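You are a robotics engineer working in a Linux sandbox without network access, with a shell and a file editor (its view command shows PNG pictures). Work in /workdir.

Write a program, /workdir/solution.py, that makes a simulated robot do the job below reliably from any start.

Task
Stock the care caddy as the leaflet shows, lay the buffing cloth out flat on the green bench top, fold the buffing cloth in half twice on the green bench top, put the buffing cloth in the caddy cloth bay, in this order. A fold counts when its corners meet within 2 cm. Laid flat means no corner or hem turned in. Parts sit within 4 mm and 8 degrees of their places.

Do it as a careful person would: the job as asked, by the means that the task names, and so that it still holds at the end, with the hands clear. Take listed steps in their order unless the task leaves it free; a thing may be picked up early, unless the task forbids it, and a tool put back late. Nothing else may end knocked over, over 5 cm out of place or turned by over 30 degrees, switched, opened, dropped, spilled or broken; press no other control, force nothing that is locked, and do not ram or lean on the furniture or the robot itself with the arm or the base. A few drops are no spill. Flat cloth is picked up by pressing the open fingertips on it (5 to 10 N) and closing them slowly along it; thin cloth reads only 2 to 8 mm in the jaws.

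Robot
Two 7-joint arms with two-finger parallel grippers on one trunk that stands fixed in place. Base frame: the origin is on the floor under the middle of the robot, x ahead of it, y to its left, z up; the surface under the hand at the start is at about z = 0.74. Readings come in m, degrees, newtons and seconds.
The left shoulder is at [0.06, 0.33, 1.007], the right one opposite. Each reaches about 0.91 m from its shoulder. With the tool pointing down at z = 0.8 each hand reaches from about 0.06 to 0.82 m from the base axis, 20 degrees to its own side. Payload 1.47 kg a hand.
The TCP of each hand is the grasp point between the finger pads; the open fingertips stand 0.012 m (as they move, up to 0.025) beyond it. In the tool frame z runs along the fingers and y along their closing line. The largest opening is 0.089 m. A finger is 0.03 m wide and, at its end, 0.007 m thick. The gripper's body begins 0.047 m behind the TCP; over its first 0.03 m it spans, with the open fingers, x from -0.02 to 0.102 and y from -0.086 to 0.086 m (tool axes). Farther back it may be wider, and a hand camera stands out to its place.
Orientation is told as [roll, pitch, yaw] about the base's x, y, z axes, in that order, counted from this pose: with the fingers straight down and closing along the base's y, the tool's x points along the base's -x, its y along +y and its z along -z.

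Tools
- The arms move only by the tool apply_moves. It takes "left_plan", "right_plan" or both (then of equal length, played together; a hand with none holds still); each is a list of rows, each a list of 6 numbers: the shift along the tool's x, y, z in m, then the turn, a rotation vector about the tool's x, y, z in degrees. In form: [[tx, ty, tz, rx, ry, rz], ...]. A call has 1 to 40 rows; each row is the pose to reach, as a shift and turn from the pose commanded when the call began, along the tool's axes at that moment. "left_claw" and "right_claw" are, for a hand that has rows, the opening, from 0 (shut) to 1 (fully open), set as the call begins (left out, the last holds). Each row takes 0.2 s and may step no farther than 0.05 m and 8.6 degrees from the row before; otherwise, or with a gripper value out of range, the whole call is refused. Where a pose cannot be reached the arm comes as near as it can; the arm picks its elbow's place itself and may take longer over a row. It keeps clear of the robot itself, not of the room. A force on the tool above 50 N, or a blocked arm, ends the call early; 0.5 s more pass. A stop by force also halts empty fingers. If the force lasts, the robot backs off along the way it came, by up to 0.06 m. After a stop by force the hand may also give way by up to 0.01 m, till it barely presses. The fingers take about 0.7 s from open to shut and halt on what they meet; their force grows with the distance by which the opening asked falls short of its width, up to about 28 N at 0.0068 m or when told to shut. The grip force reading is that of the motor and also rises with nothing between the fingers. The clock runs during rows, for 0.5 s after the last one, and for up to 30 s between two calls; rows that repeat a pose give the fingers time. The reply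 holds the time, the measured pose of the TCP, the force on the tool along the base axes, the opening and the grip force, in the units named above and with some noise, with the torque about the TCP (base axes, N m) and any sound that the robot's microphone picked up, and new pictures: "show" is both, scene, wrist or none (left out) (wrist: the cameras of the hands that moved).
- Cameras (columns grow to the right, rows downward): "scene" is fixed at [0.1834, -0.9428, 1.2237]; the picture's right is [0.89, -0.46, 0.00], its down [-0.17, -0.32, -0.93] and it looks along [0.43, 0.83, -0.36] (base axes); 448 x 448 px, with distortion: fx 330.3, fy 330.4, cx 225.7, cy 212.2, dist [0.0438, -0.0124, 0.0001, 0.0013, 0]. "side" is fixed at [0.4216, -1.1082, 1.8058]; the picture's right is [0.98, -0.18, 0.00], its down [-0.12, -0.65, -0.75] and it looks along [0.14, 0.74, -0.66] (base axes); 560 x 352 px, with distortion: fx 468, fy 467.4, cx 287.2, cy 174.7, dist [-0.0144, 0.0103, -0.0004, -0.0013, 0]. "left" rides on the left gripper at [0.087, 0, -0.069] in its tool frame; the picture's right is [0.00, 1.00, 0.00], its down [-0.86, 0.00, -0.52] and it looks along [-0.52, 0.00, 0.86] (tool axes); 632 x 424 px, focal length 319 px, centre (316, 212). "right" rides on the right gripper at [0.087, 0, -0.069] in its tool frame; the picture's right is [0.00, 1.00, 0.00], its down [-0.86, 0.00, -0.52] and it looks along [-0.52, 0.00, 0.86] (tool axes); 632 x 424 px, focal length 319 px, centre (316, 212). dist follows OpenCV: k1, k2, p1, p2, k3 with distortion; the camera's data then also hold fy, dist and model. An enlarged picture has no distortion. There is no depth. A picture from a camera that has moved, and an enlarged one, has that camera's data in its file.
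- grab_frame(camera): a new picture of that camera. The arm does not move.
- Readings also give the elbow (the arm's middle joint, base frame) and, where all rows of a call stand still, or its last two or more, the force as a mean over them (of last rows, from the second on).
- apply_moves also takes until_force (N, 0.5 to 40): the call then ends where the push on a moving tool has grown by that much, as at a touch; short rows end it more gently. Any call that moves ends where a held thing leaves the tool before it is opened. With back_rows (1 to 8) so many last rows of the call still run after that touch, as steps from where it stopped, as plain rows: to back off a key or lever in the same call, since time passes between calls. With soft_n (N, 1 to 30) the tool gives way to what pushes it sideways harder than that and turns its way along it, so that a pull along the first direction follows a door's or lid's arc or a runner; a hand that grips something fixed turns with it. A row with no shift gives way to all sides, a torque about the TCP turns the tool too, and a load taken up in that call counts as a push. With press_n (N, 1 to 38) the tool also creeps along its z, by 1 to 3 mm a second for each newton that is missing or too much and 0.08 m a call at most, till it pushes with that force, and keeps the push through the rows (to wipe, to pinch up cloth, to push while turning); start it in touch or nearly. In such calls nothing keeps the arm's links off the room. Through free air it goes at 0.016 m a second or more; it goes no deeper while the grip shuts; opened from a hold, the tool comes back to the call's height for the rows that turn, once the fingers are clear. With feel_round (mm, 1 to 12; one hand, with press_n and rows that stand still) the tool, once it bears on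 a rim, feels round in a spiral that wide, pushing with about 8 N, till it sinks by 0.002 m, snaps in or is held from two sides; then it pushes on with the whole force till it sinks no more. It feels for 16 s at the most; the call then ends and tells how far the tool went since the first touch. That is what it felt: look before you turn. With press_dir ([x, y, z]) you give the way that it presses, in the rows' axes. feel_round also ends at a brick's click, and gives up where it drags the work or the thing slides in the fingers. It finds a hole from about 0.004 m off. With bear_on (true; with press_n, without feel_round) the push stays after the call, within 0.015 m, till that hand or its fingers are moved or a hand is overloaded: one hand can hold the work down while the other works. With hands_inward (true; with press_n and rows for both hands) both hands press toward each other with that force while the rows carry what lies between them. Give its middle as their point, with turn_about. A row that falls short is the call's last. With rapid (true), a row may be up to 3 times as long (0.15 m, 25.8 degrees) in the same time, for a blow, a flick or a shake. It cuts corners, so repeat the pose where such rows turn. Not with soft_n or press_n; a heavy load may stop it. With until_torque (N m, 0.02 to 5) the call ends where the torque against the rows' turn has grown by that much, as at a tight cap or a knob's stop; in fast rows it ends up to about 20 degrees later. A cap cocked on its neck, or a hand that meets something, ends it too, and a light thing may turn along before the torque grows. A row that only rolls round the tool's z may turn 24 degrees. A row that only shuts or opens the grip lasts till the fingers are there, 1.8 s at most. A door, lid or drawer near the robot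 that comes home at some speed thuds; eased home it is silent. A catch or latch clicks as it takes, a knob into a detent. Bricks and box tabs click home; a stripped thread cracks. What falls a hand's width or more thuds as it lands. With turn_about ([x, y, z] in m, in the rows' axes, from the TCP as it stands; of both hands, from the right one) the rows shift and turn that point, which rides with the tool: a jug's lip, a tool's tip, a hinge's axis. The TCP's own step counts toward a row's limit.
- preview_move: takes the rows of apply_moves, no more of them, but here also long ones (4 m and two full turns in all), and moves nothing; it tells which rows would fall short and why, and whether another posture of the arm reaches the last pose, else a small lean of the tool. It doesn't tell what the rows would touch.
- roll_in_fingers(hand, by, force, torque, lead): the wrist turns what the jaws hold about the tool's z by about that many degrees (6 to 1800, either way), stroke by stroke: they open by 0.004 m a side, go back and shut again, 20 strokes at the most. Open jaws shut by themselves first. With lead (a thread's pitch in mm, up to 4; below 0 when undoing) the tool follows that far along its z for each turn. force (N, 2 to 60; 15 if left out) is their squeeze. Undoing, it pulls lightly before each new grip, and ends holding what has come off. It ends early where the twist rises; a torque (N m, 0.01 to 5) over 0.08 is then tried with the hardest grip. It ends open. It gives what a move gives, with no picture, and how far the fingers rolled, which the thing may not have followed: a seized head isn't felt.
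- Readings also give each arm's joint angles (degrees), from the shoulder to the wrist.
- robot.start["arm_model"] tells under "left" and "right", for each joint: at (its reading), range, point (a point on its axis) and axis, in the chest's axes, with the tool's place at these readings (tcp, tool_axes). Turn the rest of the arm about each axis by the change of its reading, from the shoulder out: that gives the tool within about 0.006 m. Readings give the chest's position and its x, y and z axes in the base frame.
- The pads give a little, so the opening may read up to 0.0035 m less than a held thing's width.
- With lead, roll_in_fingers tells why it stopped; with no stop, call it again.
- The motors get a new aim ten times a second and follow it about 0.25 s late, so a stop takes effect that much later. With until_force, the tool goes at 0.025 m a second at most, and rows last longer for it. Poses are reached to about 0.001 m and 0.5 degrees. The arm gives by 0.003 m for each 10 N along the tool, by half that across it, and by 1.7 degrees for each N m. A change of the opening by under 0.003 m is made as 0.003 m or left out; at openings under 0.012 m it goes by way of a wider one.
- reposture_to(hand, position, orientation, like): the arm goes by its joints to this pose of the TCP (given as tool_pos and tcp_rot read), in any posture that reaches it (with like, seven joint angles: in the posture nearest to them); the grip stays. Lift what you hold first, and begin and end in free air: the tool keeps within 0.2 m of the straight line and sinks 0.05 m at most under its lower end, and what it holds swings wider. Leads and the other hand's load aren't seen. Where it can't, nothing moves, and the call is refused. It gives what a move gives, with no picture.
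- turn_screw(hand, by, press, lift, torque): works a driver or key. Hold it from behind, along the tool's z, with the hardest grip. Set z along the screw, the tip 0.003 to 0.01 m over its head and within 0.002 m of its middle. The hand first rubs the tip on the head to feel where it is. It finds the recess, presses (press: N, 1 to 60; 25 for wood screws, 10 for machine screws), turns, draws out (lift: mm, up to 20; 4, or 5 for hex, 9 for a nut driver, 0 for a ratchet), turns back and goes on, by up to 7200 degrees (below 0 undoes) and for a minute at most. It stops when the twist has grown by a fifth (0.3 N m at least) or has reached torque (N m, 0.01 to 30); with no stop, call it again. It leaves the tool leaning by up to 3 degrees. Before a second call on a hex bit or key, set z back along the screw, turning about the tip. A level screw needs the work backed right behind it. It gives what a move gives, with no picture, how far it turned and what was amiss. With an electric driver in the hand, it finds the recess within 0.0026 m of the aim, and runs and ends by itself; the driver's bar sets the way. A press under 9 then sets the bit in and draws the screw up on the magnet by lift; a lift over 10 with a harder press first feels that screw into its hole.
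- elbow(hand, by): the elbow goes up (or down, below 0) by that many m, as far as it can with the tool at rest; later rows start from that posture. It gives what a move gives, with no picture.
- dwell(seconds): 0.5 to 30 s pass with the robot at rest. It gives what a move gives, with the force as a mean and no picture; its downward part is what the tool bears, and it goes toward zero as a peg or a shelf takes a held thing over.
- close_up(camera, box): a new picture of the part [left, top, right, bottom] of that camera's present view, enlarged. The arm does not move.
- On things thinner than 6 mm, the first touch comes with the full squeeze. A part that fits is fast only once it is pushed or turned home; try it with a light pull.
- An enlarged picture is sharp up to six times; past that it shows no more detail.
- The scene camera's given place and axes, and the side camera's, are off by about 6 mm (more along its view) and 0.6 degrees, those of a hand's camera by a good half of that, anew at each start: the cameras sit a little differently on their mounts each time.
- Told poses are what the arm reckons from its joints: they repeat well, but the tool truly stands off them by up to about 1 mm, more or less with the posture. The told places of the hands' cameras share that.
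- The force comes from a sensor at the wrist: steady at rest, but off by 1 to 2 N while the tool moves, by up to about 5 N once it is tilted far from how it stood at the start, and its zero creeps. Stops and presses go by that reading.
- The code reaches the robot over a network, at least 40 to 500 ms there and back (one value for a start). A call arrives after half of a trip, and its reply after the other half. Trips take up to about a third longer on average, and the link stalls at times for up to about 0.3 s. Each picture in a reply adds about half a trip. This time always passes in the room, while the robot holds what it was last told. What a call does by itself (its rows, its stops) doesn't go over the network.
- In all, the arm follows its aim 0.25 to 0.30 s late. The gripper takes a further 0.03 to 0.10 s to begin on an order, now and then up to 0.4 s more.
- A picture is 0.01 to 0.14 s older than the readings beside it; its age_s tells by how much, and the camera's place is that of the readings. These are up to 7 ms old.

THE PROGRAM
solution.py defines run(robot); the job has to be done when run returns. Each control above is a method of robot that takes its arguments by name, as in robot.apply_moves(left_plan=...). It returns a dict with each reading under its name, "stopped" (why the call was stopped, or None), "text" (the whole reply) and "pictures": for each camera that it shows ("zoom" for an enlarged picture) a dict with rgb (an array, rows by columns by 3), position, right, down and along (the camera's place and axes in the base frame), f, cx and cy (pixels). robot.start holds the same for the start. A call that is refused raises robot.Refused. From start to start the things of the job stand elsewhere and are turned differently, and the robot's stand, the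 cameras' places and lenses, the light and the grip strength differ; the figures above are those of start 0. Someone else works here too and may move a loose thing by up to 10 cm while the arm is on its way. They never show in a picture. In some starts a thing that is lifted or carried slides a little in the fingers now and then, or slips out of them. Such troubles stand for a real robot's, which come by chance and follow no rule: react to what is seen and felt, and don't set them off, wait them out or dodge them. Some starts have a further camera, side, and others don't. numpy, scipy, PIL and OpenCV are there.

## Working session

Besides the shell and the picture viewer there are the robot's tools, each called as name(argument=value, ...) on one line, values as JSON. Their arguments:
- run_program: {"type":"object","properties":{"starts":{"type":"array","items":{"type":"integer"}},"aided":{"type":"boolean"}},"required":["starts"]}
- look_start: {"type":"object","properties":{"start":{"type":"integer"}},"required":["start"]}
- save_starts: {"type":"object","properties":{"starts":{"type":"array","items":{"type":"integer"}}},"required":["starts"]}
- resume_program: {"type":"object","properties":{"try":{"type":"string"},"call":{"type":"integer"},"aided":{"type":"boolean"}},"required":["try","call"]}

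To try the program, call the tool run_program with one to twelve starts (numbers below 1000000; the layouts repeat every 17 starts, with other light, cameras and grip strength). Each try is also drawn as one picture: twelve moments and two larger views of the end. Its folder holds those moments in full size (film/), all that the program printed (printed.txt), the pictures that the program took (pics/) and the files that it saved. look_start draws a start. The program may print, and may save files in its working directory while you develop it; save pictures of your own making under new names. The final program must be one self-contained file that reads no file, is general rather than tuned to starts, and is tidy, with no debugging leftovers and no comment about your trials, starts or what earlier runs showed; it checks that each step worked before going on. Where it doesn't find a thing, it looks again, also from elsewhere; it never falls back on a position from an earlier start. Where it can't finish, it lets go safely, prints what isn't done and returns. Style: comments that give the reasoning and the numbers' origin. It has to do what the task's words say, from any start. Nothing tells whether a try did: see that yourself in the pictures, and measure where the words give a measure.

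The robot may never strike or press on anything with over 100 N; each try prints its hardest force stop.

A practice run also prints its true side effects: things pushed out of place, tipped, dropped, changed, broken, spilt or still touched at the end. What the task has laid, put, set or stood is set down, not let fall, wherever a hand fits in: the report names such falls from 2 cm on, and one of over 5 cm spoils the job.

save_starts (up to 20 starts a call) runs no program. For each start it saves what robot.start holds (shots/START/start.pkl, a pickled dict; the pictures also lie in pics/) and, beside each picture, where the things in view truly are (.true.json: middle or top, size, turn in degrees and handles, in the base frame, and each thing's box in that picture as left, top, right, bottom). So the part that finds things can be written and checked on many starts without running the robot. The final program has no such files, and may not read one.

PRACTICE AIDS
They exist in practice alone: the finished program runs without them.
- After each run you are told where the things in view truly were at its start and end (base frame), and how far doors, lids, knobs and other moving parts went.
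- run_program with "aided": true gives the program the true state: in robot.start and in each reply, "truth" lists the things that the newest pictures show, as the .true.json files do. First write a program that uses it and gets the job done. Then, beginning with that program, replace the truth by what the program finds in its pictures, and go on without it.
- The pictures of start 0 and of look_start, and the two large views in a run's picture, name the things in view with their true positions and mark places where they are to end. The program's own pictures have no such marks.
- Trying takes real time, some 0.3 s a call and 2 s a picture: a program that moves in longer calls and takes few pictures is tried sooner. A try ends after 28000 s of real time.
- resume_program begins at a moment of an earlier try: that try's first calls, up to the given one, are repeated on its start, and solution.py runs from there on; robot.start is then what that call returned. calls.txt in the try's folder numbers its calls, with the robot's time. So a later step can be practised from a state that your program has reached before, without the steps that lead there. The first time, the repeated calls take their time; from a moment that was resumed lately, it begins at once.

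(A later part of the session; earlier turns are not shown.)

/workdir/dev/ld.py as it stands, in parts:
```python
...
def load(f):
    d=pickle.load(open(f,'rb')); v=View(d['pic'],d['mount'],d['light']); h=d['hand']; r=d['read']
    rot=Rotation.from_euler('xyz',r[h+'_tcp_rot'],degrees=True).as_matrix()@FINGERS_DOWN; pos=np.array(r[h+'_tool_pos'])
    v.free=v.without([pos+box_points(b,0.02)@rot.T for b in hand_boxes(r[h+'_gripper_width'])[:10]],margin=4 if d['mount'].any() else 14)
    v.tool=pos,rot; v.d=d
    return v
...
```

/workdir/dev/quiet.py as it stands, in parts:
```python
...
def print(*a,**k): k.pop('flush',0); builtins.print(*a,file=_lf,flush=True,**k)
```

```bash
cd /workdir; cat dev/f_cloth.py; cat dev/c1.py dev/c2.py dev/story.py dev/sum.py
```

```text
# ---------------------------------------------------------------------------
# The cloth as seen from above
# ---------------------------------------------------------------------------
SIDE = 0.294        # the cloth is a square of this side (measured in pictures)


def cross2(a, b):
    return a[..., 0] * b[..., 1] - a[..., 1] * b[..., 0]


class Tip:
    """A point that sticks out of the outline. `inward` halves its angle, and
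    `merit` is near 1 for one of the cloth's own corners that lies flat and alone."""

    def __init__(self, point, inward, angle, merit):
        self.point, self.inward, self.angle, self.merit = point, inward, angle, merit


class Outline:
    """The cloth's outline on the level z: `points` run round it 1 mm apart, counter-clockwise."""

    CELL = 0.001

    def __init__(self, view, pixels, mask, z):
        self.view, self.pixels, self.z = view, pixels, z
        self.sight = cv2.erode(mask, np.ones((5, 5)), borderValue=0)
        rim = max(cv2.findContours(pixels, cv2.RETR_EXTERNAL, cv2.CHAIN_APPROX_NONE)[0], key=len)[:, 0]
        self.whole = view.sample(self.sight, rim).min() > 0.5
        points = ndimage.gaussian_filter1d(view.onto(rim, z)[:, :2], 1.0, axis=0, mode="wrap")
        self.area = cross2(points, np.roll(points, -1, 0)).sum() / 2
        points, self.area = points[::1 if self.area > 0 else -1], abs(self.area)
        closed = np.vstack([points, points[:1]])
        run = np.r_[0, np.cumsum(np.linalg.norm(np.diff(closed, axis=0), axis=1))]
        steps = np.arange(0, run[-1], self.CELL)
        self.points = np.stack([np.interp(steps, run, closed[:, i]) for i in (0, 1)], 1)
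        self.middle = at((self.points.min(0) + self.points.max(0)) / 2, z)
        moments = cv2.moments(self.points.astype(np.float32) * 1000)
        self.centre = np.array([moments["m10"] / moments["m00"] / 1000, moments["m01"] / moments["m00"] / 1000, z])

    @staticmethod
    def paint(view, mask, wood):
        """The cloth's pixels, or None. Its rounded edges shine pale, so the orange is grown by a little
        into whatever is redder than green. The caddy's `wood` has the same hue, but not half the colour."""
        red, green, blue = cv2.split(view.smooth)
        orange = (view.hue > 14) & (view.hue < 40) & (view.saturation > 0.52) & (mask > 0.5)
        pure = orange & (view.saturation > 0.8) & (red - blue > 0.9)
        if not pure.any():
            return None
        orange &= ~wood | ((view.saturation > 0.7) & (red - blue > 0.55 * np.median((red - blue)[pure])))
        orange = cv2.morphologyEx(orange.astype(np.uint8), cv2.MORPH_OPEN, np.ones((3, 3)))
        reach = 2 * int(view.f / 110) + 1
        pixels = orange | (cv2.dilate(orange, np.ones((reach, reach))) & (red > 1.1 * green) & (mask > 0.5) & ~wood)
        pixels = cv2.morphologyEx(pixels, cv2.MORPH_CLOSE, np.ones((reach, reach)))     # over the shade in a crease
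        count, labels, stats, _ = cv2.connectedComponentsWithStats(pixels)
        if count < 2 or stats[1:, cv2.CC_STAT_AREA].max() < (view.f / 15) ** 2:
            return None
        return ndimage.binary_fill_holes(labels == 1 + np.argmax(stats[1:, cv2.CC_STAT_AREA])).astype(np.uint8)

    def covers(self, points):
        return self.view.sample(self.pixels.astype(np.float32), self.view.project(points))

    def bite(self, point, closing, opening):
        """The place nearest to the point where fingers that close along that heading
        stand wholly on the cloth (they are 7 mm thick and 30 mm wide); or None."""
        along, across = (opening / 2 + 0.011) * heading(closing), heading(closing + 90)
        probes = np.array([a * along + b * across for a, b in
                           ((1, 0.005), (1, -0.005), (-1, 0.005), (-1, -0.005), (0, 0.015), (0, -0.015))])
        places = at(point, self.z) + level_grid((-0.07, -0.07), (0.07, 0.07), 0.0015, 0).reshape(-1, 3)
        places = places[self.covers(places[:, None] + probes).min(1) > 0.5]
        return places[np.argmin(np.linalg.norm(places - point, axis=1))] if len(places) else None

    def creased(self, point, radius=0.018):
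        """The share of the cloth round this point that is a hem or crease lying over other cloth. There
        the brightness changes by over 3 % in a millimetre; on smooth cloth by half that at most."""
        patch = self.view.project(point + level_grid((-radius,) * 2, (radius,) * 2, 0.0005, 0))
        bright = cv2.GaussianBlur(self.view.sample(self.view.log, patch)[..., :2].mean(2), (0, 0), 1.4)
        inner = cv2.erode(self.view.sample(self.pixels, patch), cv2.getStructuringElement(cv2.MORPH_ELLIPSE, (13, 13)))
        return ((np.hypot(*np.gradient(bright)) > 0.015) * inner).sum() / max(inner.sum(), 400)

    def seams(self):
        """The points (0.7 mm apart) where a hem or a ridge shows within the outline. A hem is a line of 1 to 2 mm
        that is a few per cent darker or paler; summed over 20 mm, it stands well out of the grain."""
        cell = 0.0007
        grid = level_grid(self.points.min(0), self.points.max(0), cell, self.z)
        pixels = self.view.project(grid)
        inside = self.view.sample(self.pixels * self.sight, pixels) > 0.99
        depth = cv2.distanceTransform(np.pad(inside, 1).astype(np.uint8), cv2.DIST_L2, 3)[1:-1, 1:-1] * cell
        bright = self.view.sample(self.view.log, pixels)[..., :2].mean(2)
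        inner = (depth > 0.003).astype(np.float32)
        fine, coarse = (cv2.GaussianBlur(bright * inner, (0, 0), s) / (cv2.GaussianBlur(inner, (0, 0), s) + 1e-6) for s in (1, 3))
        normals = np.array([heading(angle) for angle in range(0, 180, 12)])
        offsets, lines = np.indices((31, 31)).transpose(1, 2, 0) - 15, []
        for normal in normals[:, :2]:
            kernel = np.exp(-(offsets @ normal) ** 2 / 1.2 - cross2(offsets, normal) ** 2 / 128)
            lines.append(np.abs(cv2.filter2D((fine - coarse) * inner, -1, kernel / kernel.sum())))
        strength = np.max(lines, 0) * (depth > 0.006)
        grain = np.median(strength[depth > 0.006])
        labels, count = ndimage.label(strength > 2.1 * grain, np.ones((3, 3)))
        found = np.r_[False, ndimage.maximum(strength, labels, np.arange(1, count + 1)) > 3.2 * grain][labels]
        return grid[found]

    def flaps(self):
        """Where a hem may lie turned in, the likeliest first: near each corner and the middle of each side, a point
        0.018 m within the seams there (room for two fingertips), and the heading outward across them."""
        seams, flaps = self.seams(), []
        corners = np.c_[cv2.boxPoints(cv2.minAreaRect(self.points.astype(np.float32))), np.full(4, self.z)]
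        for site, radius in [(c, 0.1) for c in corners] + [(m, 0.075) for m in (corners + np.roll(corners, 1, 0)) / 2]:
            near = seams[np.linalg.norm(seams - site, axis=1) < radius]
            if len(near) > 200:
                middle = near.mean(0)
                along, way = np.linalg.svd(near - middle, full_matrices=False)[2][:2]
                way *= np.sign(way @ (middle - self.centre))
                lane = near[np.abs((near - middle) @ along) < 0.018] - middle
                if len(lane):
                    flaps.append((len(near) * radius ** 3, middle + (np.percentile(lane @ way, 3) - 0.018) * way, bearing(way)))
        return [flap for _, *flap in sorted(flaps, key=lambda f: -f[0])]

    def tips(self):
        """Every bulge of the outline. An own corner has straight hems that meet sharply at a
        right angle, and no crease close by; where a fold ends, the outline is rounded."""
        points, count = self.points, len(self.points)
        back, ahead = np.roll(points, 9, 0) - points, np.roll(points, -9, 0) - points
        angles = np.degrees(np.arctan2(cross2(ahead, back), (ahead * back).sum(1))) % 360
        sharpest = (angles == ndimage.minimum_filter1d(angles, 17, mode="wrap")) & (angles < 152)
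        tips = []
        clear = self.view.sample(self.sight, self.view.project(np.c_[points, np.full(count, self.z)])) > 0.99
        for i in np.flatnonzero(sharpest & ndimage.minimum_filter1d(clear, 21, mode="wrap")):
            ways, feet, bends = [], [], []
            for sense in (1, -1):
                hem = points[(i + sense * np.arange(3, 20)) % count]
                _, spread, axes = np.linalg.svd(hem - hem.mean(0))
                ways.append(axes[0] * np.sign(axes[0] @ (hem[-1] - hem[0])))
                feet.append(hem.mean(0))
                bends.append(spread[1] / np.sqrt(len(hem)))
            angle = np.degrees(np.arctan2(cross2(*ways), ways[0] @ ways[1])) % 360
            inward = at(turn(UP, np.radians(angle / 2))[:2, :2] @ ways[0], 0)
            meet = feet[0] + ways[0] * cross2(feet[1] - feet[0], ways[1]) / max(cross2(*ways), 0.2)
            blunt = np.linalg.norm(points - meet, axis=1).min()
            creased = self.creased(at(points[i], self.z) + 0.018 * inward)
            merit = np.exp(-((angle - 90) / 25) ** 2 - (max(blunt - 0.0012, 0) / 0.0015) ** 2
                           - (max(bends) / 0.0008) ** 2 - (creased / 0.15) ** 2)
            tip = Tip(at(meet if blunt < 0.003 else points[i], self.z), inward, angle, merit)
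            tip.info = blunt, max(bends), creased
            tips.append(tip)
        return tips

    def middles(self):
        """The middles of the quadrangle's sides; each lies before the corner of the same number."""
        corners = self.quadrangle()[0]
        return (corners + np.roll(corners, 1, 0)) / 2

    def quadrangle(self):
        """The four corners of the quadrangle that follows the outline best, in its
        order, and how far from it the outline strays at most."""
        hull = cv2.convexHull(self.points.astype(np.float32))
        corners = cv2.boxPoints(cv2.minAreaRect(hull)).astype(float)
        corners = corners[::1 if cross2(corners[1] - corners[0], corners[2] - corners[1]) > 0 else -1]
        for _ in range(3):
            ways = np.array([unit(b - a) for a, b in zip(corners, np.roll(corners, -1, 0))])
            nearest = np.argmin(np.abs(cross2(ways, self.points[:, None] - corners)), 1)
            if np.bincount(nearest, minlength=4).min() < 20:
                return np.c_[corners, np.full(4, self.z)], 1.0
            lines = [cv2.fitLine(self.points[nearest == k].astype(np.float32) * 1000, cv2.DIST_HUBER, 0, 0.01, 0.01)[:, 0]
                     for k in range(4)]
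            corners = np.array([a[2:] + a[:2] * cross2(b[2:] - a[2:], b[:2]) / cross2(a[:2], b[:2])
                                for a, b in zip(np.roll(lines, 1, 0), lines)], float) / 1000
        ways = np.array([unit(b - a) for a, b in zip(corners, np.roll(corners, -1, 0))])
        stray = np.abs(cross2(ways, self.points[:, None] - corners)).min(1).max()
        missing = np.linalg.norm(self.points[:, None] - corners, axis=2).min(0).max()
        return np.c_[corners, np.full(4, self.z)], max(stray, missing)
VAR={}
def _snap(s,tag):
    g=s.rig; cam='side' if 'side' in g.robot.start['pictures'] or getattr(g,'hasside',False) else 'scene'
    if not hasattr(g,'sv'): g.sv=View(g.robot.start['pictures'].get(cam) or g.call('grab_frame',camera=cam)['pictures'][cam])
    hs=list(s.holding) or None
    c=np.mean([s.fingertip(h) for h in hs],0) if hs else s.spot.copy(); c=(c+at(s.middle,(c[2]+BENCH)/2))/2
    u=g.sv.project(c); r=g.sv.f*0.22/np.linalg.norm(c-g.sv.pos); H,W=g.sv.rgb.shape[:2]
    u=np.clip(u,[1.5*r,r],[W-1.5*r,H-r])
    p=g.call('close_up',camera=cam,box=[int(u[0]-1.5*r),int(u[1]-r),int(u[0]+1.5*r),int(u[1]+r)])['pictures']['zoom']
    pickle.dump(dict(pic=p,truth=dict(g.truth)),open(f'x{g.n:03d}_{tag}.pkl','wb'))
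class TimeUp(Exception): pass
def _cd(s,tag,hands,*a):
    r=s.rig.now; f=lambda v:np.round(np.array(v)*1e3).astype(int).tolist()
    if tag=='sides':
        o=a[0]; q,stray=o.quadrangle(); t=s.rig.truth.get('buffing cloth')
        print(f"#{s.rig.n} t={r['clock']:.0f} LOOK folds={s.folds} open={o.area/SIDE**2:.2f} whole={o.whole} bay={int(s.in_bay(o))} neat={int(_neat(s,o,s.folds or 0))} sides",f(np.linalg.norm(q-np.roll(q,1,0),axis=1)),'stray',f(stray),'mid',f(o.centre[:2]),*(['truth',f(t['own_corners']),t['lies_open'],t['top_z'],'apart',_apart(t['own_corners'],s.folds)] if t else []))
        if time.time()-s.rig.t0>VAR.get('real',1e9): raise TimeUp()
        return
    if tag not in ('carried','open','op','up'): print(f"#{s.rig.n} t={r['clock']:.0f} {tag}",*[f"{h[0]}{f(s.fingertip(h))} yaw{bearing(-s.rig.pose(h)[1][:,0])%360:.0f} ln{np.degrees(np.arccos(-s.rig.pose(h)[1][2,2])):.0f} sw{np.degrees(Chain.swivel(s.rig.chain[h].forward(s.rig.joints()[h])[2])):.0f} F{r[h+'_wrist_force']} w{r[h+'_gripper_width']*1e3:.1f}" for h in hands],*[f(x) for x in a])
    if tag in SNAP and s.folds: _snap(s,tag)
    if tag in WRIST and s.folds:
        for h in hands:
            p=s.rig.call('close_up',camera=h,box=[106,100,526,380])['pictures']['zoom']; pickle.dump(dict(pic=p),open(f'w{s.rig.n:03d}_{tag}_{h[0]}.pkl','wb'))
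SNAP=(); WRIST=('scoop',)
Fingers.debug=_cd; Fingers.variant=lambda s,k,d:VAR.get(k,d)
_neat=Cloth.neat
def _tneat(s,o,folds):
    t=s.rig.truth.get('buffing cloth')
    if not folds or not t or not VAR.get('truth'): return _neat(s,o,folds)
    return _apart(t['own_corners'],folds)<=VAR['truth'] and abs(o.area/SIDE**2*2**folds-1)<0.2
Cloth.neat=_tneat
def run(robot):
    b=Bench(robot); g=b.rig
    try:
        b.look_round(); print('cad',b.caddy.pose*[1e3,1e3,57.3],round(b.caddy.misfit,2),[p.key for p in b.parts if p.pose is None],b.front,g.wall_y)
        Stocker(b).stock()
    except Exception: print(traceback.format_exc()[-900:])
    try:
        print('CLOTH',g.n); c=Cloth(b)
        while True:
            c.stow(); print('DONE')
            if not VAR.get('loop'): break
            c.folds=None
    except TimeUp: c.set_down()
    except Exception: print(traceback.format_exc()[-900:])
    for h in HANDS: b.park(h)
    print('rt',round(time.time()-g.t0),g.now['clock'],[p.key for p in b.parts if not p.seated])

def _apart(C,folds):
    C=np.array(C); D=cdist(C,C)*1e3
    return round(D.max()) if folds==2 else round(min(max(D[0,1],D[2,3]),max(D[0,3],D[1,2]))) if folds==1 else ''
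_rng=np.random.default_rng()
def _var(s,k,d):
    v=VAR.get(k,d)
    if isinstance(v,list):
        v=v[_rng.integers(len(v))]; print('   var',k,v)
    return v
Fingers.variant=_var
_tips=Cloth.tips
def _ttips(s,o):
    t=s.rig.truth.get('buffing cloth')
    if t and VAR.get('known') and not len(s.known):
        s.known=np.array(t['own_corners']); r=_tips(s,o); s.known=[]; return r
    return _tips(s,o)
Cloth.tips=_ttips
_stacked=Cloth.stacked
def _tst(s,o):
    r=_stacked(s,o); print('   stacked',r); return True
Cloth.stacked=_tst
def _apart(C,folds):
    C=np.array(C); D=cdist(C,C)*1e3
    return round(D.max()) if folds==2 else round(min(max(D[0,1],D[2,3]),max(D[0,3],D[1,2]))) if folds==1 else ''
# story.py RUN_startS [from [to]]: top views and side snapshots in order
exec(open('/workdir/dev/ld.py').read())
import os
ims=[]; N=int(os.environ.get('N',330))
for spec in sys.argv[1:]:
    run,*r=spec.split(':'); lo=int(r[0]) if r and r[0] else 0; hi=int(r[1]) if len(r)>1 else 9999
    run=run.replace('/','_start')
    fs=sorted(glob.glob(f'runs/{run}/p*r.pkl')+([] if os.environ.get('TOP') else glob.glob(f'runs/{run}/x*.pkl')),key=lambda f:int(os.path.basename(f)[1:4]))
    for f in fs:
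        b=os.path.basename(f); n=int(b[1:4])
        if not lo<=n<=hi: continue
        if b[0]=='x':
            im=pickle.load(open(f,'rb'))['pic']['rgb'][:,:,::-1]; h,w=im.shape[:2]; im=np.ascontiguousarray(im[:,max(w-h,0)//2:max(w-h,0)//2+h])
        else:
            d=pickle.load(open(f,'rb'))
            if d['who'] not in ('look','enlarged') or d['pic']['f']<345: continue
            v=load(f); o=outline_of(v)
            if o is None: continue
            im=draw_outline(v,o,d['truth'].get('buffing cloth',{}).get('own_corners'),size=N,span=max(0.25,np.ptp(o.points,axis=0).max()+0.07))
        im=cv2.resize(im,(N,N),interpolation=cv2.INTER_AREA); cv2.putText(im,run.split('start')[1]+' '+b[1:-4],(4,16),0,0.5,(255,255,255),2); ims.append(im)
montage(ims,min(1980//N,len(ims)),size=(N,N)); print(len(ims))
import sys,glob,re
for d in sorted(glob.glob(f'/workdir/runs/{sys.argv[1]}_*'),key=lambda s:int(s.split('start')[1])):
    out=[]
    for l in open(d+'/log.txt'):
        if 'LOOK' in l:
            m=re.search(r'folds=(\w+) open=([\d.]+)',l); a=re.search(r'apart (\d+)',l); n='neat=1' in l
            out.append(('B' if 'bay=1' in l else 'F'+m[1]+':' if m[1]!='None' else '')+(m[2].lstrip('0') if not a else '('+a[1]+')')+('*' if n else ''))
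        elif ' chose ' in l:
            v=eval('['+l.split('] [')[-1]); out.append(('a' if v[0] else 'I')+('<' if v[1]<0 else '>')+('c' if v[2]>270 else 's' if v[2]<200 else ''))
        elif ' wipe ' in l: out.append('W%d'%l.count('['))
        elif ' fold ' in l: out.append('fold')
        elif ' again ' in l: out.append('again')
        elif ' away ' in l: out.append('away')
        elif ' trail ' in l: out.append('T')
        elif ' trailed ' in l: out.append('t')
        elif ' join ' in l: out.append('J')
        elif ' stretched' in l: out[-1]+='+'
        elif 'With the cloth' in l:
            s='!!'+l[16:60].strip()
            if s not in out[-2:]: out.append(s)
        elif 'BOXED' in l: out.append('BOX') if 'BOX' not in out[-2:] else 0
        elif l.startswith('DONE'): out.append('DONE')
        elif l.startswith('rt'): out.append(l.strip())
        elif 'Error' in l or 'Failed:' in l: out.append('['+l.strip()[-60:]+']')
    print(d.split('/')[-1],' '.join(out))
```

```bash
cd /workdir; python3 dev/sum.py 100; N=245 TOP=1 python3 dev/story.py 100/52 100/51
```

```text
100_start51 .26 T t .38 .43 I<+ .81 W2 .84 W2 .95 W2 1.00 W1 .99 I<s+ BOX .65 I< BOX+ .84 W2 .99 W1 1.02 W2 1.01* fold F1:(26)* again F1:(26)* again F2:(110) T t .41 t .52 t .45 J+ .55 rt 1709 783.5 []
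100_start52 .21 T t .31 .37 T t .33 t .37 t .24 J+ .56 I>c+ .88 W1 .94 W1 .94 T t .40 t .36 t .26 J+ .54 I>c+ .89 W2 1.00 W1 1.00* fold F1:(14)* rt 1774 810.2 []
100_start53 .24 T t .26 t .32 t .20 .29 T t .21 .28 T t .30 .34 T t .22 J t .35 J t .25 .28 T t .33 t .35 J+ .52 rt 1725 670.2 []
100_start54 .22 T t .39 J+ .50 I>+ .70 I<+ .53 I>+ .54 I<+ .53 I<+ .83 W1 .95 I>c+ .86 W2 .98 W1 1.00 I<+ BOX .89 W2 BOX .97 W2 1.00 W2 1.00 W1 1.01 rt 1723 802.2 []
100_start55 .24 T t .26 .30 T t .32 .34 T t .22 .28 T t .43 J+ .72 W1 .82 W1 .84 W1 .84 I<+ .84 W2 .88 W2 .99 W1 1.00 W1 1.01 I<+ .80 W2 .93 W2 .94 W2 .93 I>+ .87 W2 .99 rt 1726 799.9 []
100_start56 .21 T t .33 .37 T t .36 t .31 t .30 .38 I<+ .37 T t .30 t .31 t .21 J .27 T t .24 .28 T t .37 t .35 rt 1753 710.1 []
100_start58 BOX .24 I< BOX !!there is no clear way for the left arm. .23 T BOX t .15 BOX .20 T t .46 J+ .34 I< !!an arm was stopped with the cloth. .33 T t .22 BOX .26 T t .24 .35 T t .18 .25 T t .24 .28 T t .25 .29 T t .32 t .32 J t .27 rt 1839 696.7 []
100_start59 .21 T t .47 t .37 t .30 .36 I> BOX+ .51 T t .47 t .46 t .27 .38 a>+ .43 I>s+ .32 T t .23 BOX .26 I>s+ .29 T t .32 J t .22 rt 1775 665.1 []
100_start61 .19 T t .21 .29 T t .37 t .32 .40 I<+ .72 I>c+ .66 I>c+ .91 W1+++ 1.00* fold F0:.98* fold F0:.97 W2 F0:1.01* fold F1:(9)* again F2:(79)* T t .30 BOX
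100_start62 .26 T t .44 t .33 J+ .85 W1 .90 W1++ .91 W1 BOX++ .93 T BOX t .31 t .28 .33 T BOX t .27 J t .39 t .30 .32 I<+ .40 I>s+ .25 rt 1774 753.2 []
100_start63 .20 T t .31 t .31 t .33 J+ .35 T !!the arms have no clear way with the cloth. .33 T t .26 !!the right hand cannot get its camera over th [<run_path>.Failed: the cloth is not folded and in its bay] rt 1380 477.8 []
100_start66 .20 T t .23 J t .21 .27 a<+ .51 I<+ .87 W2 .98* fold F1:(17)* again F2:(221) T t .42 J+ .79 W1 .82 W1 .83 W1 .85 W1 .85 W1 .70 I>+ .83 rt 1789 734.9 []
38
```

View /workdir/v/a.png

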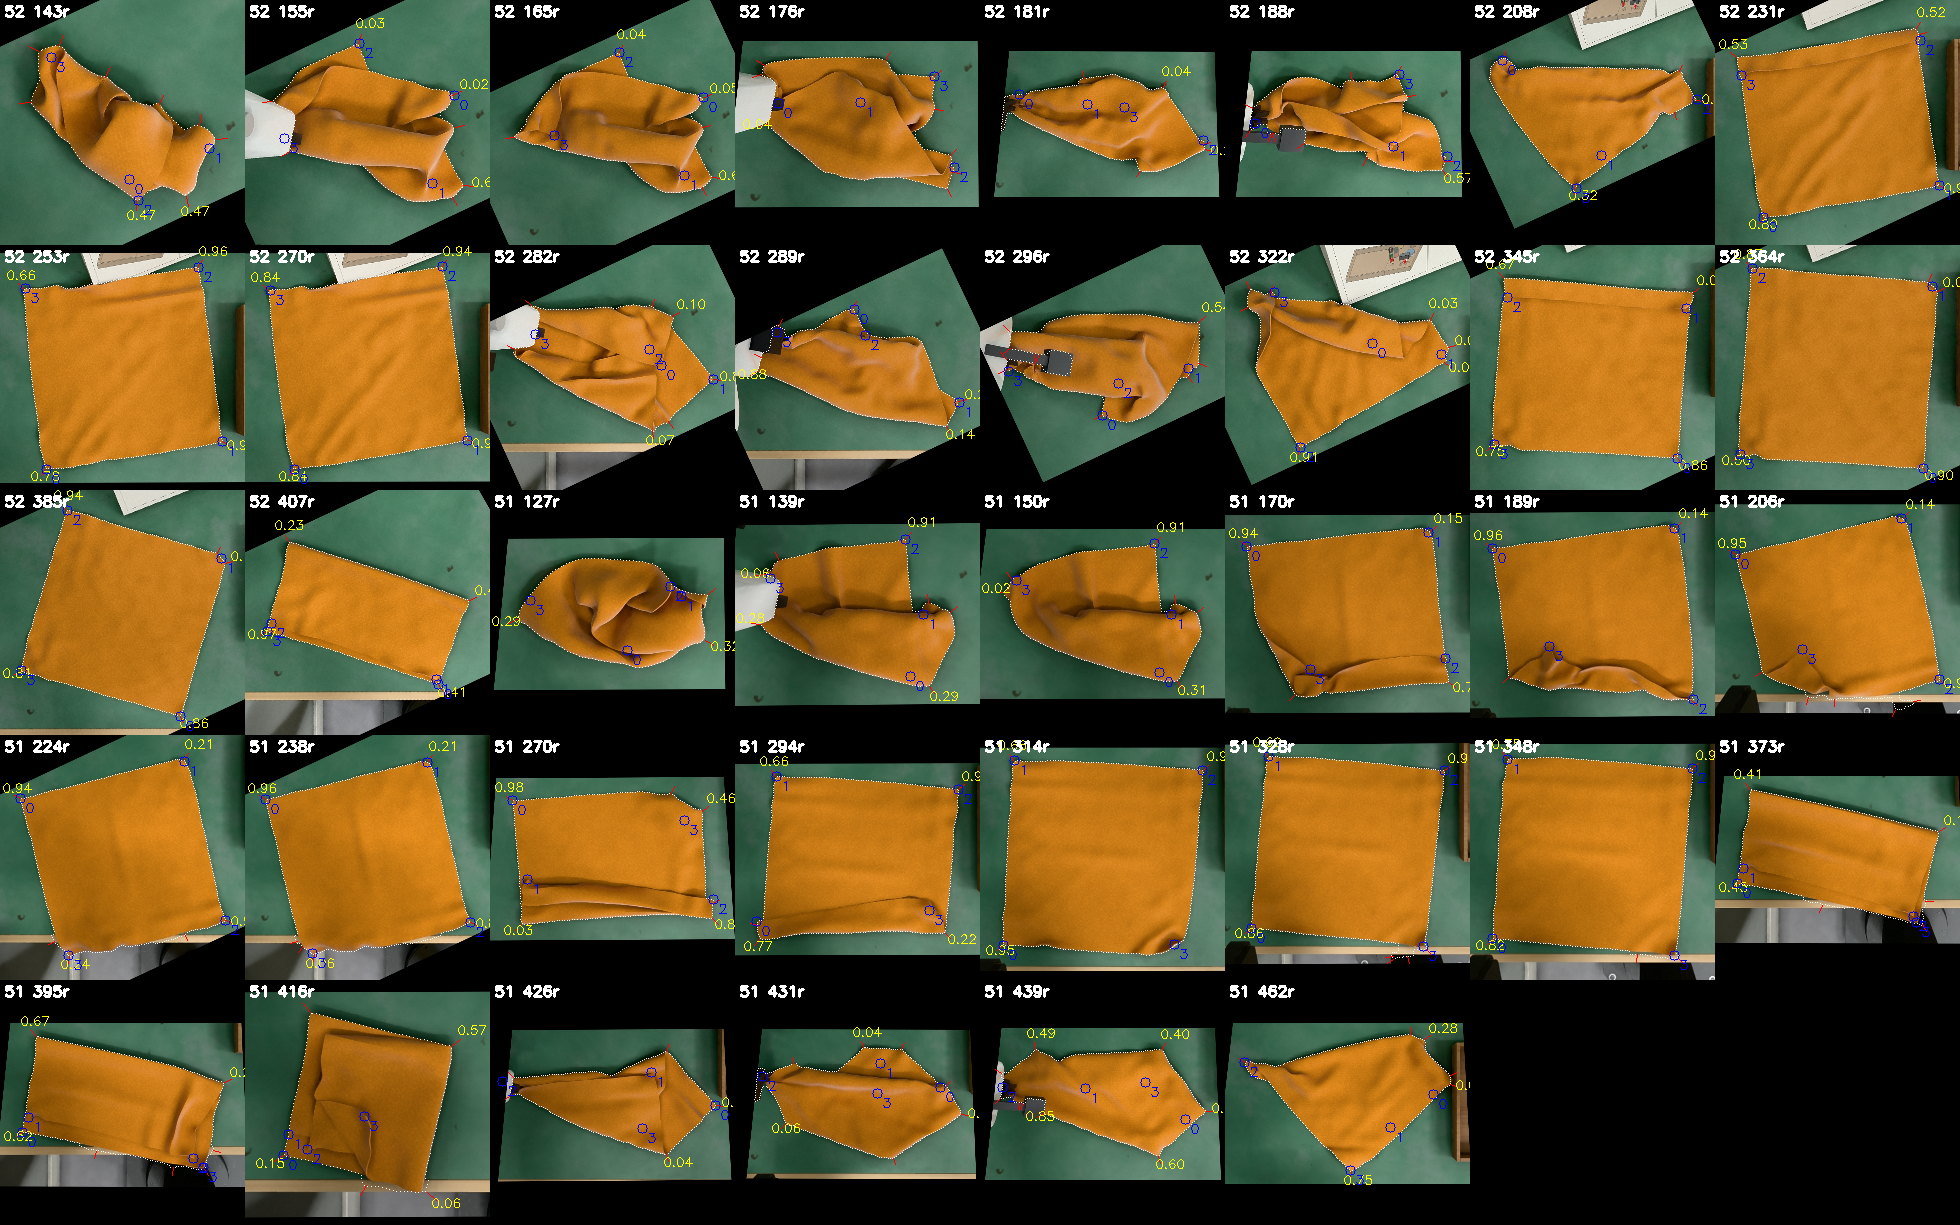

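```bash
cd /workdir; for s in 51 61 66 52; do echo == $s; grep -A14 -E " again | fold " runs/100_start$s/log.txt | cut -c1-260 | grep -v -E "trail|drawn|join" | head -60; done; cat /tmp/w.py; ls runs/100_start{51,61,66}/w*
```

```text
== 51
#348 t=568 fold [176]
#359 t=587 scoop l[574, 273, 742] yaw266 ln1 sw-30 F[0.6, 0.0, 4.9] w2.1 r[554, 11, 741] yaw265 ln1 sw-3 F[0.9, 0.7, 4.6] w2.1
#363 t=594 laid r[307, 33, 754] yaw265 ln0 sw-2 F[0.0, 0.2, -0.1] w2.1 l[337, 290, 754] yaw266 ln0 sw-37 F[-0.3, 0.5, 0.1] w1.6
#373 t=608 LOOK folds=1 open=0.52 whole=True bay=0 neat=1 sides [297, 151, 303, 150] stray 5 mid [353, 151] truth [[309, 310, 741], [333, 299, 743], [260, 31, 750], [254, 26, 759]] 0.51 0.759 apart 26
   var along 0.01
   var taken2 0.032
   var over 0.008
#374 t=612 again [309, 6, 744] [6]
#385 t=629 scoop l[318, 36, 742] yaw168 ln7 sw-45 F[-0.6, -1.7, 6.6] w2.1
#395 t=641 LOOK folds=1 open=0.52 whole=True bay=0 neat=1 sides [294, 152, 300, 153] stray 8 mid [351, 141] truth [[306, 299, 741], [329, 288, 743], [268, 28, 751], [256, 14, 761]] 0.52 0.761 apart 26
   var along 0.02
   var taken2 0.028
   var over 0.004
#396 t=644 again [298, -4, 744] [6]
#405 t=658 scoop l[306, 23, 742] yaw167 ln7 sw-43 F[-0.4, -0.7, 6.8] w2.8
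#407 t=662 laid l[355, 264, 756] yaw168 ln1 sw-22 F[0.0, 0.1, 0.0] w2.3
#416 t=675 LOOK folds=2 open=0.28 whole=True bay=0 neat=0 sides [152, 163, 155, 151] stray 7 mid [368, 218] truth [[310, 312, 741], [333, 306, 743], [318, 283, 749], [356, 216, 767]] 0.29 0.767 apart 110
#422 t=690 shut l[333, 275, 745] yaw214 ln0 sw-45 F[0.0, -0.1, 2.5] w2.1
#426 t=701 LOOK folds=None open=0.41 whole=False bay=0 neat=0 sides [341, 195, 306, 149] stray 64 mid [421, 126] truth [[415, -32, 741], [473, 80, 746], [459, 333, 763], [374, 96, 742]] 0.42 0.763 apart 
#431 t=713 LOOK folds=None open=0.52 whole=False bay=0 neat=0 sides [179, 302, 216, 266] stray 54 mid [414, 150] truth [[440, 15, 741], [483, 124, 741], [463, 328, 763], [430, 128, 746]] 0.52 0.769 apart 
#439 t=732 LOOK folds=None open=0.45 whole=False bay=0 neat=0 sides [320, 232, 354, 63] stray 98 mid [448, 149] truth [[405, 26, 741], [460, 202, 741], [464, 337, 764], [470, 97, 745]] 0.49 0.764 apart 
== 61
#251 t=588 fold [0]
#263 t=614 scoop l[529, 287, 742] yaw270 ln2 sw-31 F[-0.5, -0.2, 4.6] w1.6 r[530, 28, 742] yaw271 ln2 sw-1 F[-0.8, 0.6, 5.1] w2.4
#273 t=631 LOOK folds=0 open=0.98 whole=True bay=0 neat=1 sides [288, 298, 285, 294] stray 6 mid [650, 158] truth [[510, 7, 744], [788, 16, 756], [795, 301, 741], [509, 300, 750]] 0.97 0.756 apart 
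#273 t=631 fold [0]
#284 t=654 scoop l[538, 288, 742] yaw270 ln2 sw-31 F[0.4, -0.4, 4.1] w1.6 r[534, 26, 741] yaw270 ln2 sw-2 F[-0.9, 0.7, 5.4] w2.4
#294 t=670 LOOK folds=0 open=0.97 whole=True bay=0 neat=0 sides [298, 279, 295, 287] stray 5 mid [652, 159] truth [[514, 9, 744], [788, 16, 756], [796, 301, 741], [511, 302, 750]] 0.94 0.756 apart 
#294 t=670 wipe [594, 254, 172] [616, 24, 164]
#315 t=708 LOOK folds=0 open=1.01 whole=True bay=0 neat=1 sides [297, 297, 291, 295] stray 5 mid [644, 160] truth [[504, 8, 744], [788, 20, 756], [790, 306, 741], [497, 304, 749]] 0.98 0.756 apart 
#315 t=708 fold [1]
#326 t=732 scoop l[523, 289, 742] yaw270 ln2 sw-31 F[-1.1, 0.2, 5.1] w8.0 r[529, 29, 741] yaw271 ln2 sw-3 F[-0.6, 0.7, 5.2] w2.4
#327 t=736 laid r[762, 39, 756] yaw272 ln20 sw-5 F[-0.1, -0.1, -0.4] w2.4 l[763, 291, 751] yaw271 ln0 sw-44 F[0.6, -0.1, 0.4] w2.0
#339 t=756 LOOK folds=1 open=0.50 whole=True bay=0 neat=1 sides [148, 300, 146, 292] stray 7 mid [723, 165] truth [[797, 22, 752], [796, 17, 746], [798, 307, 741], [790, 303, 744]] 0.52 0.755 apart 9
   var along 0.01
   var taken2 0.036
   var over 0.008
#340 t=763 again [732, 16, 744] [6]
#351 t=782 scoop l[746, 50, 744] yaw178 ln12 sw-32 F[-0.7, -1.6, 7.3] w5.2
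#353 t=787 laid l[731, 286, 755] yaw180 ln0 sw-26 F[0.0, -0.3, 4.5] w4.8
#364 t=809 LOOK folds=2 open=0.26 whole=True bay=0 neat=1 sides [160, 150, 148, 147] stray 13 mid [719, 254] truth [[771, 324, 746], [745, 269, 767], [799, 320, 741], [790, 320, 744]] 0.26 0.775 apart 79
#372 t=835 shut l[769, 296, 746] yaw314 ln0 sw-30 F[0.8, -0.6, 2.6] w5.2
#376 t=847 LOOK folds=None open=0.30 whole=False bay=0 neat=0 sides [201, 139, 232, 200] stray 44 mid [594, 230] truth [[625, 329, 774], [606, 343, 743], [539, 121, 744], [597, 100, 749]] 0.34 0.788 apart 
   BOXED left
   BOXED left
   BOXED left
   WHY ['left'] [array([ 466.,  301., 1056.])] [array([ 24.,  -8., -16., 108.,  -2.,  80.,  -2.]), array([ 43.,  14.,   7.,  80., -16.,  60.,  29.])] (np.float64(0.32), np.float64(0.002))
== 66
#224 t=378 fold [-175]
#236 t=399 scoop l[516, 339, 741] yaw275 ln2 sw-31 F[1.6, 0.6, 3.9] w2.0 r[543, 84, 742] yaw274 ln2 sw-4 F[0.6, -0.2, 5.8] w2.0
#237 t=403 laid r[302, 66, 750] yaw274 ln0 sw-4 F[0.7, -0.4, -0.1] w2.0 l[282, 321, 754] yaw275 ln10 sw-32 F[1.1, 1.1, -0.5] w2.0
#247 t=418 LOOK folds=1 open=0.50 whole=True bay=0 neat=1 sides [149, 293, 145, 299] stray 7 mid [336, 196] truth [[275, 48, 749], [287, 45, 745], [264, 334, 743], [247, 334, 746]] 0.51 0.759 apart 17
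   var along 0.02
   var taken2 0.036
   var over 0.004
#248 t=422 again [331, 46, 744] [6]
#258 t=437 scoop l[328, 80, 742] yaw186 ln7 sw-36 F[-0.8, 0.6, 8.4] w8.5
#260 t=441 laid l[293, 309, 758] yaw186 ln10 sw-22 F[0.9, 1.0, -0.1] w8.5
#272 t=457 LOOK folds=2 open=0.32 whole=True bay=0 neat=0 sides [142, 234, 186, 139] stray 19 mid [316, 259] truth [[251, 131, 741], [259, 347, 757], [263, 352, 743], [246, 352, 745]] 0.33 0.772 apart 221
#281 t=474 shut l[258, 161, 744] yaw143 ln0 sw-61 F[-0.8, 0.2, 2.0] w4.8
#287 t=485 LOOK folds=None open=0.42 whole=False bay=0 neat=0 sides [194, 219, 143, 400] stray 77 mid [485, 226] truth [[481, 370, 743], [382, 178, 746], [548, 62, 748], [440, 170, 741]] 0.44 0.777 apart 
#295 t=502 shut r[419, 201, 749] yaw84 ln21 sw1 F[1.5, -0.1, 3.1] w2.4
#297 t=507 stretched l[289, 278, 1020] yaw269 ln10 sw-80 F[0.3, -3.3, 0.1] w3.7 r[288, 93, 1024] yaw90 ln30 sw-2 F[1.1, 3.7, 0.2] w2.4
#299 t=511 laid l[510, 279, 757] yaw270 ln0 sw-69 F[-0.2, -8.3, 1.7] w3.7 r[510, 93, 759] yaw90 ln10 sw6 F[1.4, 8.7, 0.3] w2.4
#310 t=528 LOOK folds=None open=0.79 whole=False bay=0 neat=0 sides [266, 311, 252, 227] stray 18 mid [494, 226] truth [[578, 311, 744], [372, 370, 747], [379, 80, 741], [601, 103, 744]] 0.79 0.77 apart 
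#311 t=533 wipe [567, 281, 63]
== 52
#385 t=766 fold [163]
#395 t=786 scoop l[738, 283, 741] yaw73 ln2 sw-32 F[1.1, 0.8, 5.0] w2.2 r[665, 34, 742] yaw254 ln2 sw-6 F[0.7, -0.7, 5.1] w2.5
#396 t=790 laid r[436, 103, 750] yaw253 ln0 sw-6 F[-0.4, -0.5, -0.2] w2.5 l[505, 346, 753] yaw74 ln10 sw-21 F[-0.1, 0.9, -0.1] w2.2
#407 t=807 LOOK folds=1 open=0.50 whole=True bay=0 neat=1 sides [288, 145, 301, 148] stray 3 mid [511, 213] truth [[397, 96, 744], [405, 100, 746], [495, 365, 743], [483, 369, 749]] 0.51 0.755 apart 14
rt 1774 810.2 []
exec(open('/workdir/dev/ld.py').read())
import sys,os
ims=[]
for f in sorted(sum([glob.glob(a) for a in sys.argv[1:]],[])):
    im=np.ascontiguousarray(pickle.load(open(f,'rb'))['pic']['rgb'][:,:,::-1]); im=cv2.resize(im,(480,320),interpolation=cv2.INTER_AREA); cv2.putText(im,f[5:-4],(4,16),0,0.5,(255,255,255),2); ims.append(im)
montage(ims,4,size=(480,320))
runs/100_start51/w386_scoop_l.pkl
runs/100_start51/w406_scoop_l.pkl
runs/100_start61/w352_scoop_l.pkl
runs/100_start66/w259_scoop_l.pkl
```

```bash
cd /workdir; cat dev/ld.py; cat dev/dbg.py dev/quiet.py dev/r1.py; cat dev/mkres.py vv.sh dev/rows.py; which gcc cc clang; python3 -c "import numba" ; python3 -c "import mujoco"; nproc; free -g
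```

```text
import sys,pickle,glob,json,time
exec(''.join(open(f'/workdir/dev/{n}.py').read() for n in ('a_motion','b_view','c_find')))
np.set_printoptions(precision=2,suppress=True,linewidth=170)
class FakeRobot: pass
def shot(s):
    d=pickle.load(open(f'/workdir/shots/{s}/start.pkl','rb')); T={}
    for f in glob.glob(f'/workdir/shots/{s}/pics/*.true.json'):
        for t in json.load(open(f))['things']: T[t['name']]=t
    r=FakeRobot(); r.start=d; g=Rig(r)
    return g,[hand_view(g,h,d) for h in HANDS],T
def load(f):
    d=pickle.load(open(f,'rb')); v=View(d['pic'],d['mount'],d['light']); h=d['hand']; r=d['read']
    rot=Rotation.from_euler('xyz',r[h+'_tcp_rot'],degrees=True).as_matrix()@FINGERS_DOWN; pos=np.array(r[h+'_tool_pos'])
    v.free=v.without([pos+box_points(b,0.02)@rot.T for b in hand_boxes(r[h+'_gripper_width'])[:10]],margin=4 if d['mount'].any() else 14)
    v.tool=pos,rot; v.d=d
    return v
def montage(ims,cols,name='v/a.png',size=(500,336)):
    ims=[cv2.resize(i,size,interpolation=cv2.INTER_AREA) for i in ims]
    while len(ims)%cols: ims.append(ims[0]*0)
    cv2.imwrite(name,np.vstack([np.hstack(ims[k:k+cols]) for k in range(0,len(ims),cols)]))
exec(open('/workdir/dev/f_cloth.py').read())
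def outline_of(v,z=BENCH+0.002):
    m=v.free.copy(); T=v.d['truth'].get('care caddy')
    cube=np.indices((2,2,2)).reshape(3,-1).T*2-1
    wood=v.without([np.array(T['centre'])+cube*[0.1,0.166,0.017]],base=np.ones_like(m))==0 if T else m<-1
    p=Outline.paint(v,m,wood); return None if p is None else Outline(v,p,m,z)
def draw_outline(v,o,truth=None,size=500,span=0.42,c=None,marks=()):
    c=o.middle if c is None else c; k=size/span
    G=np.stack(np.meshgrid(c[0]+(size/2-np.arange(size))/k,c[1]+(size/2-np.arange(size))/k,indexing='ij'),-1); G=np.dstack([G,np.full((size,size),c[2])])
    im=np.ascontiguousarray(v.sample(v.rgb,v.project(G))[:,:,::-1]); P=lambda p:(int(round(size/2-(p[1]-c[1])*k)),int(round(size/2-(p[0]-c[0])*k)))
    if o is not None:
        for p in o.points[::4]: cv2.circle(im,P(p),0,(255,255,255),-1)
        for t in o.tips():
            cv2.line(im,P(t.point),P(t.point-0.012*t.inward),(0,0,255),1); cv2.putText(im,'%.2f'%t.merit if t.merit>0.02 else '',P(t.point-0.022*t.inward+(0,0.012,0)),0,0.42,(0,255,255),1)
    for i,p in enumerate(truth if truth is not None else []):
        q=v.onto(v.project(np.array(p)),c[2]); cv2.circle(im,P(q),5,(255,0,0),1); cv2.putText(im,str(i),(P(q)[0]+5,P(q)[1]+14),0,0.45,(255,0,0),1)
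    for p in marks: cv2.drawMarker(im,P(p),(255,0,255),cv2.MARKER_CROSS,10,2)
    return im


# ======================= DEBUG =======================
import time,pickle,traceback
np.set_printoptions(precision=1,suppress=True,linewidth=170)
_Rig=Rig
class Rig(_Rig):
    def __init__(s,robot):
        super().__init__(robot); s.truth={}; s.t0=time.time(); s.n=0; s.note(robot.start); s.tag=''; s.log=[]
    def note(s,r):
        for t in r.get('truth') or []: s.truth[t['name']]=t
    def call(s,name,**a):
        if name=='reposture_to' and np.abs(np.radians(a['like'])-s.joints()[a['hand']]).max()>1: print('   WIDE',s.n+1,a['hand'],np.degrees(s.joints()[a['hand']]).round(),np.round(a['like']),a['position'])
        try: r=super().call(name,**a)
        except s.robot.Refused as e: print('   REFUSED',name,e,a.get('hand'),a.get('like'),np.degrees(s.joints()[a.get('hand','left')])); raise
        s.note(r); s.n+=1
        if 'other arm' in r['text']: print('   ARMS',round(s.room(s.joints(),[]),3),[np.degrees(q).round().tolist() for q in s.joints().values()])
        for l in r['text'].split('\n'):
            if not l.startswith(('left_','right_','clock','chest','stops so far','taken','left joints allow','right joints allow')) and 'times; it has' not in l and 'as much as was asked' not in l and l.strip(): s.log.append(f'{s.n} {l}'); QUIET and any(q in l for q in QUIET) or print('   !',s.n,l[:160])
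        return r
    def say(s,tag,h):
        r=s.now
        print(f"#{s.n} {tag} t={r['clock']} rt={time.time()-s.t0:.0f} {h[0]} p={r[h+'_tool_pos']} F={r[h+'_wrist_force']} w={r[h+'_gripper_width']} g={r[h+'_finger_force']} sw={np.degrees(Chain.swivel(s.chain[h].forward(s.joints()[h])[2])):.0f}",flush=True)
    def cloth(s):
        t=s.truth['buffing cloth']; print('  cloth',t['own_corners'],t['lies_open'],t['top_z']); return np.array(t['own_corners'])
    def play(s,paths,**k):
        try: return super().play(paths,**k)
        except Failed:
            J=s.joints(); rows=s.rows({h:s.pose(h) for h in paths},paths,0.04,10.)
            for ps in zip(*rows.values()):
                J2=dict(J,**{h:s.chain[h].solve(J[h],*p) for h,p in zip(rows,ps)}); bad=any(q is None for q in J2.values())
                if bad or s.slack(J2,rows)<0 or s.room(J2,rows)<0.008:
                    print('   WHY',list(rows),[(p[0]*1000).round() for p in ps],[np.degrees(q).round() for q in J.values()],None if bad else (round(s.slack(J2,rows),2),round(s.room(J2,rows),3))); break
                J=J2
            raise
QUIET=['head pan','hardest press']
_hand_view=hand_view
def hand_view(rig,hand,reply=None):
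    reply=reply or rig.call('grab_frame',camera=hand)
    v=_hand_view(rig,hand,reply); v.n=rig.n
    import sys
    pickle.dump(dict(pic=reply['pictures'].get('zoom') or reply['pictures'][hand],hand=hand,mount=rig.mount[hand],light=v.light,read={k:x for k,x in rig.now.items() if k not in('pictures','text')},truth=dict(rig.truth),who=sys._getframe(1).f_code.co_name),open(f'p{rig.n:03d}{hand[0]}.pkl','wb'))
    return v
# all prints go to a file, not to the reply
import builtins
_lf=open('log.txt','w')
def print(*a,**k): k.pop('flush',0); builtins.print(*a,file=_lf,flush=True,**k)
def _tr(s,g):
    t=s.rig.truth.get(g.part.name)
    if not t: return ''
    f,a=g.part_at(*s.rig.pose('right')); return (np.array(t['centre'])-f-a[:,2]*g.part.shape.height/2)@s.rig.pose('right')[1]*1e3,t['tilt']
def _d0(s,L):
    g=L['grasp']; print(f"#{s.rig.n} {g.part.key} up={g.part.upright()} yaw{g.yaw} p{g.pitch} sure={g.part.sure:.2f} low",(L['pose'][0]-g.part.pose[0])@L['rot']*1e3,round(L['agreed'],2),L['stopped'] or '')
def _d(s,L):
    g=L['grasp']; print(f"     held w={s.rig.opening('right')} dy={s.dy*1e3:.1f}",L['values']*[1e3,57.3],'match %.2f still %.2f'%(L['match'],L['still']),'true',*_tr(s,g))
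def _d2(s,L):
    g=L['grasp']; f=g.part_at(*s.rig.pose('right'))[0]; print('     in:',L['miss'][:2]*1e3,(f-L['seat'])*1e3,'misfit',round(s.bench.misfit,2),'t',s.rig.now['clock'])
Stocker.debug=_d; Stocker.debug2=_d2; Stocker.debug0=_d0
def run(robot):
    b=Bench(robot)
    try:
        b.look_round(); print('cad',b.caddy.pose*[1e3,1e3,57.3],round(b.caddy.misfit,2),[p.key for p in b.parts if p.pose is None])
        Stocker(b).stock()
    except Exception: print(traceback.format_exc()[-600:])
    print('rt',round(time.time()-b.rig.t0),b.rig.now['clock'],[p.key for p in b.parts if not p.seated])
# mkres.py RUN/S@CALL=fn ... -> dev/res.py : benches as those runs knew them, picked by the clock
exec(open('/workdir/dev/ld.py').read())
import os
R=[]
for spec in sys.argv[1:]:
    spec,fn=spec.split('='); run,call=spec.split('@'); run=run.replace('/','_start'); n=int(run.split('start')[1]); call=int(call)
    t=float([l for l in open(f'runs/{run}/calls.txt') if l.split()[0]==str(call)][0].split()[1])
    ds=[pickle.load(open(f,'rb')) for f in sorted(glob.glob(f'runs/{run}/p*r.pkl'))]; d=([x for x in ds if x['read']['clock']<=t+1] or ds)[-1]
    g,vs,T=shot(n%17); lf=Leaflet.find(vs); c0=T['care caddy']['centre']; c=d['truth'].get('care caddy') or T['care caddy']
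    sp=(d['truth'].get('buffing cloth') or T['buffing cloth'])['centre']
    R.append((t,fn,[c['centre'][0],c['centre'][1],float(np.radians(c['yaw']+90))],c0[0]-0.254,c0[1]+0.667,lf.tolist(),d['mount'].tolist(),'side' in g.robot.start['pictures'],list(sp)))
open('/workdir/dev/res.py','w').write(f'''
RES={R!r}
def run(robot):
    b=Bench.__new__(Bench); g=b.rig=Rig(robot); b.steps=leaflet_steps(); b.parts=sum(b.steps,[])
    t=g.call('dwell',seconds=0.5)['clock']; _,fn,cad,b.front,g.wall_y,lf,mt,g.hasside,sp=min(RES,key=lambda r:abs(r[0]+1-t))
    b.caddy=Caddy(cad); b.leaflet=np.array(lf); g.obstacles=Leaflet.blocks(b.leaflet); g.mount['right']=np.array(mt)
    for p in b.parts: p.pose=p.seat(b.caddy); p.seated=True
    c=Cloth(b); c.spot=at(sp,BENCH); print(fn,time.strftime('%X'))
    try: globals()[fn](c,b,g)
    except Exception: print(traceback.format_exc()[-900:])
    print('rt',round(time.time()-g.t0),g.now['clock']-t,time.strftime('%X'))
def show(c):
    o=c.look(); c.debug('sides',[],o); return o
''')
print([r[:2] for r in R])
#!/bin/sh
echo "V=dict($2)" > /workdir/dev/v.py; cd /workdir; ./mk.sh quiet.py r1.py c1.py res.py v.py $1 >/dev/null
# rows.py RUN/S ... : per run one row of close-ups/snapshots and the last top view
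exec(open('/workdir/dev/ld.py').read())
import os
rows=[]; W,H=map(int,os.environ.get('S','300x200').split('x'))
for spec in sys.argv[1:]:
    run=glob.glob('runs/'+(spec.replace('/','_start') if '/' in spec else spec+'_*'))[0]; row=[]; first=not os.environ.get('FIRST')
    for f in sorted(glob.glob(run+'/[wx]*.pkl')+glob.glob(run+'/p*r.pkl'),key=lambda f:int(os.path.basename(f)[1:4])):
        b=os.path.basename(f)
        if b[0]=='p':
            v=load(f)
            if v.f<345: continue
            if first: first=False; continue
            o=outline_of(v); im=draw_outline(v,o,v.d['truth'].get('buffing cloth',{}).get('own_corners'),size=H,span=max(0.21,np.ptp(o.points,axis=0).max()+0.04)); im=np.hstack([im,np.zeros((H,W-H,3),np.uint8)])
        else: im=cv2.resize(pickle.load(open(f,'rb'))['pic']['rgb'][:,:,::-1],(W,H),interpolation=cv2.INTER_AREA)
        cv2.putText(im,spec+' '+b[1:-4],(4,16),0,0.5,(255,255,255),2); row.append(im)
    n=1980//W; rows+=[row[k:k+n] for k in range(0,len(row),n)]
    print(spec,''.join(l[:230].rstrip()+'\n' for l in list(open(run+'/log.txt'))[1:] if not l.startswith('rt')))
n=max(map(len,rows)); montage([x for r in rows for x in r+[r[0]*0]*(n-len(r))],n,size=(W,H))
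2
               total        used        free      shared  buff/cache   available
Mem:               3           0           2           0           0           3
Swap:              0           0           0which: no gcc in (/usr/local/sbin:/usr/local/bin:/usr/sbin:/usr/bin:/sbin:/bin)
which: no cc in (/usr/local/sbin:/usr/local/bin:/usr/sbin:/usr/bin:/sbin:/bin)
which: no clang in (/usr/local/sbin:/usr/local/bin:/usr/sbin:/usr/bin:/sbin:/bin)
Traceback (most recent call last):
  File "<string>", line 1, in <module>
    import numba
ModuleNotFoundError: No module named 'numba'
```

```bash
cd /workdir; python3 -c "import mujoco; print(mujoco.__version__)"; python3 -m pip list 2>/dev/null | head -60; python3 /tmp/w.py 'runs/100_start*/w*scoop*.pkl'; N=330 TOP=1 python3 - <<'E'
import pickle,glob
d=pickle.load(open(sorted(glob.glob('/workdir/runs/100_start61/p*r.pkl'))[-3],'rb')); print(d['truth']['buffing cloth'])
E
```

```text
3.10.0
{'name': 'buffing cloth', 'centre': [0.719, 0.252, 0.746], 'corners': [[0.651, 0.322, 0.742], [0.648, 0.175, 0.741], [0.797, 0.187, 0.743], [0.799, 0.32, 0.741]], 'top_z': 0.775, 'own_corners': [[0.771, 0.324, 0.746], [0.745, 0.269, 0.767], [0.799, 0.32, 0.741], [0.79, 0.32, 0.744]], 'lies_open': 0.26}
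```

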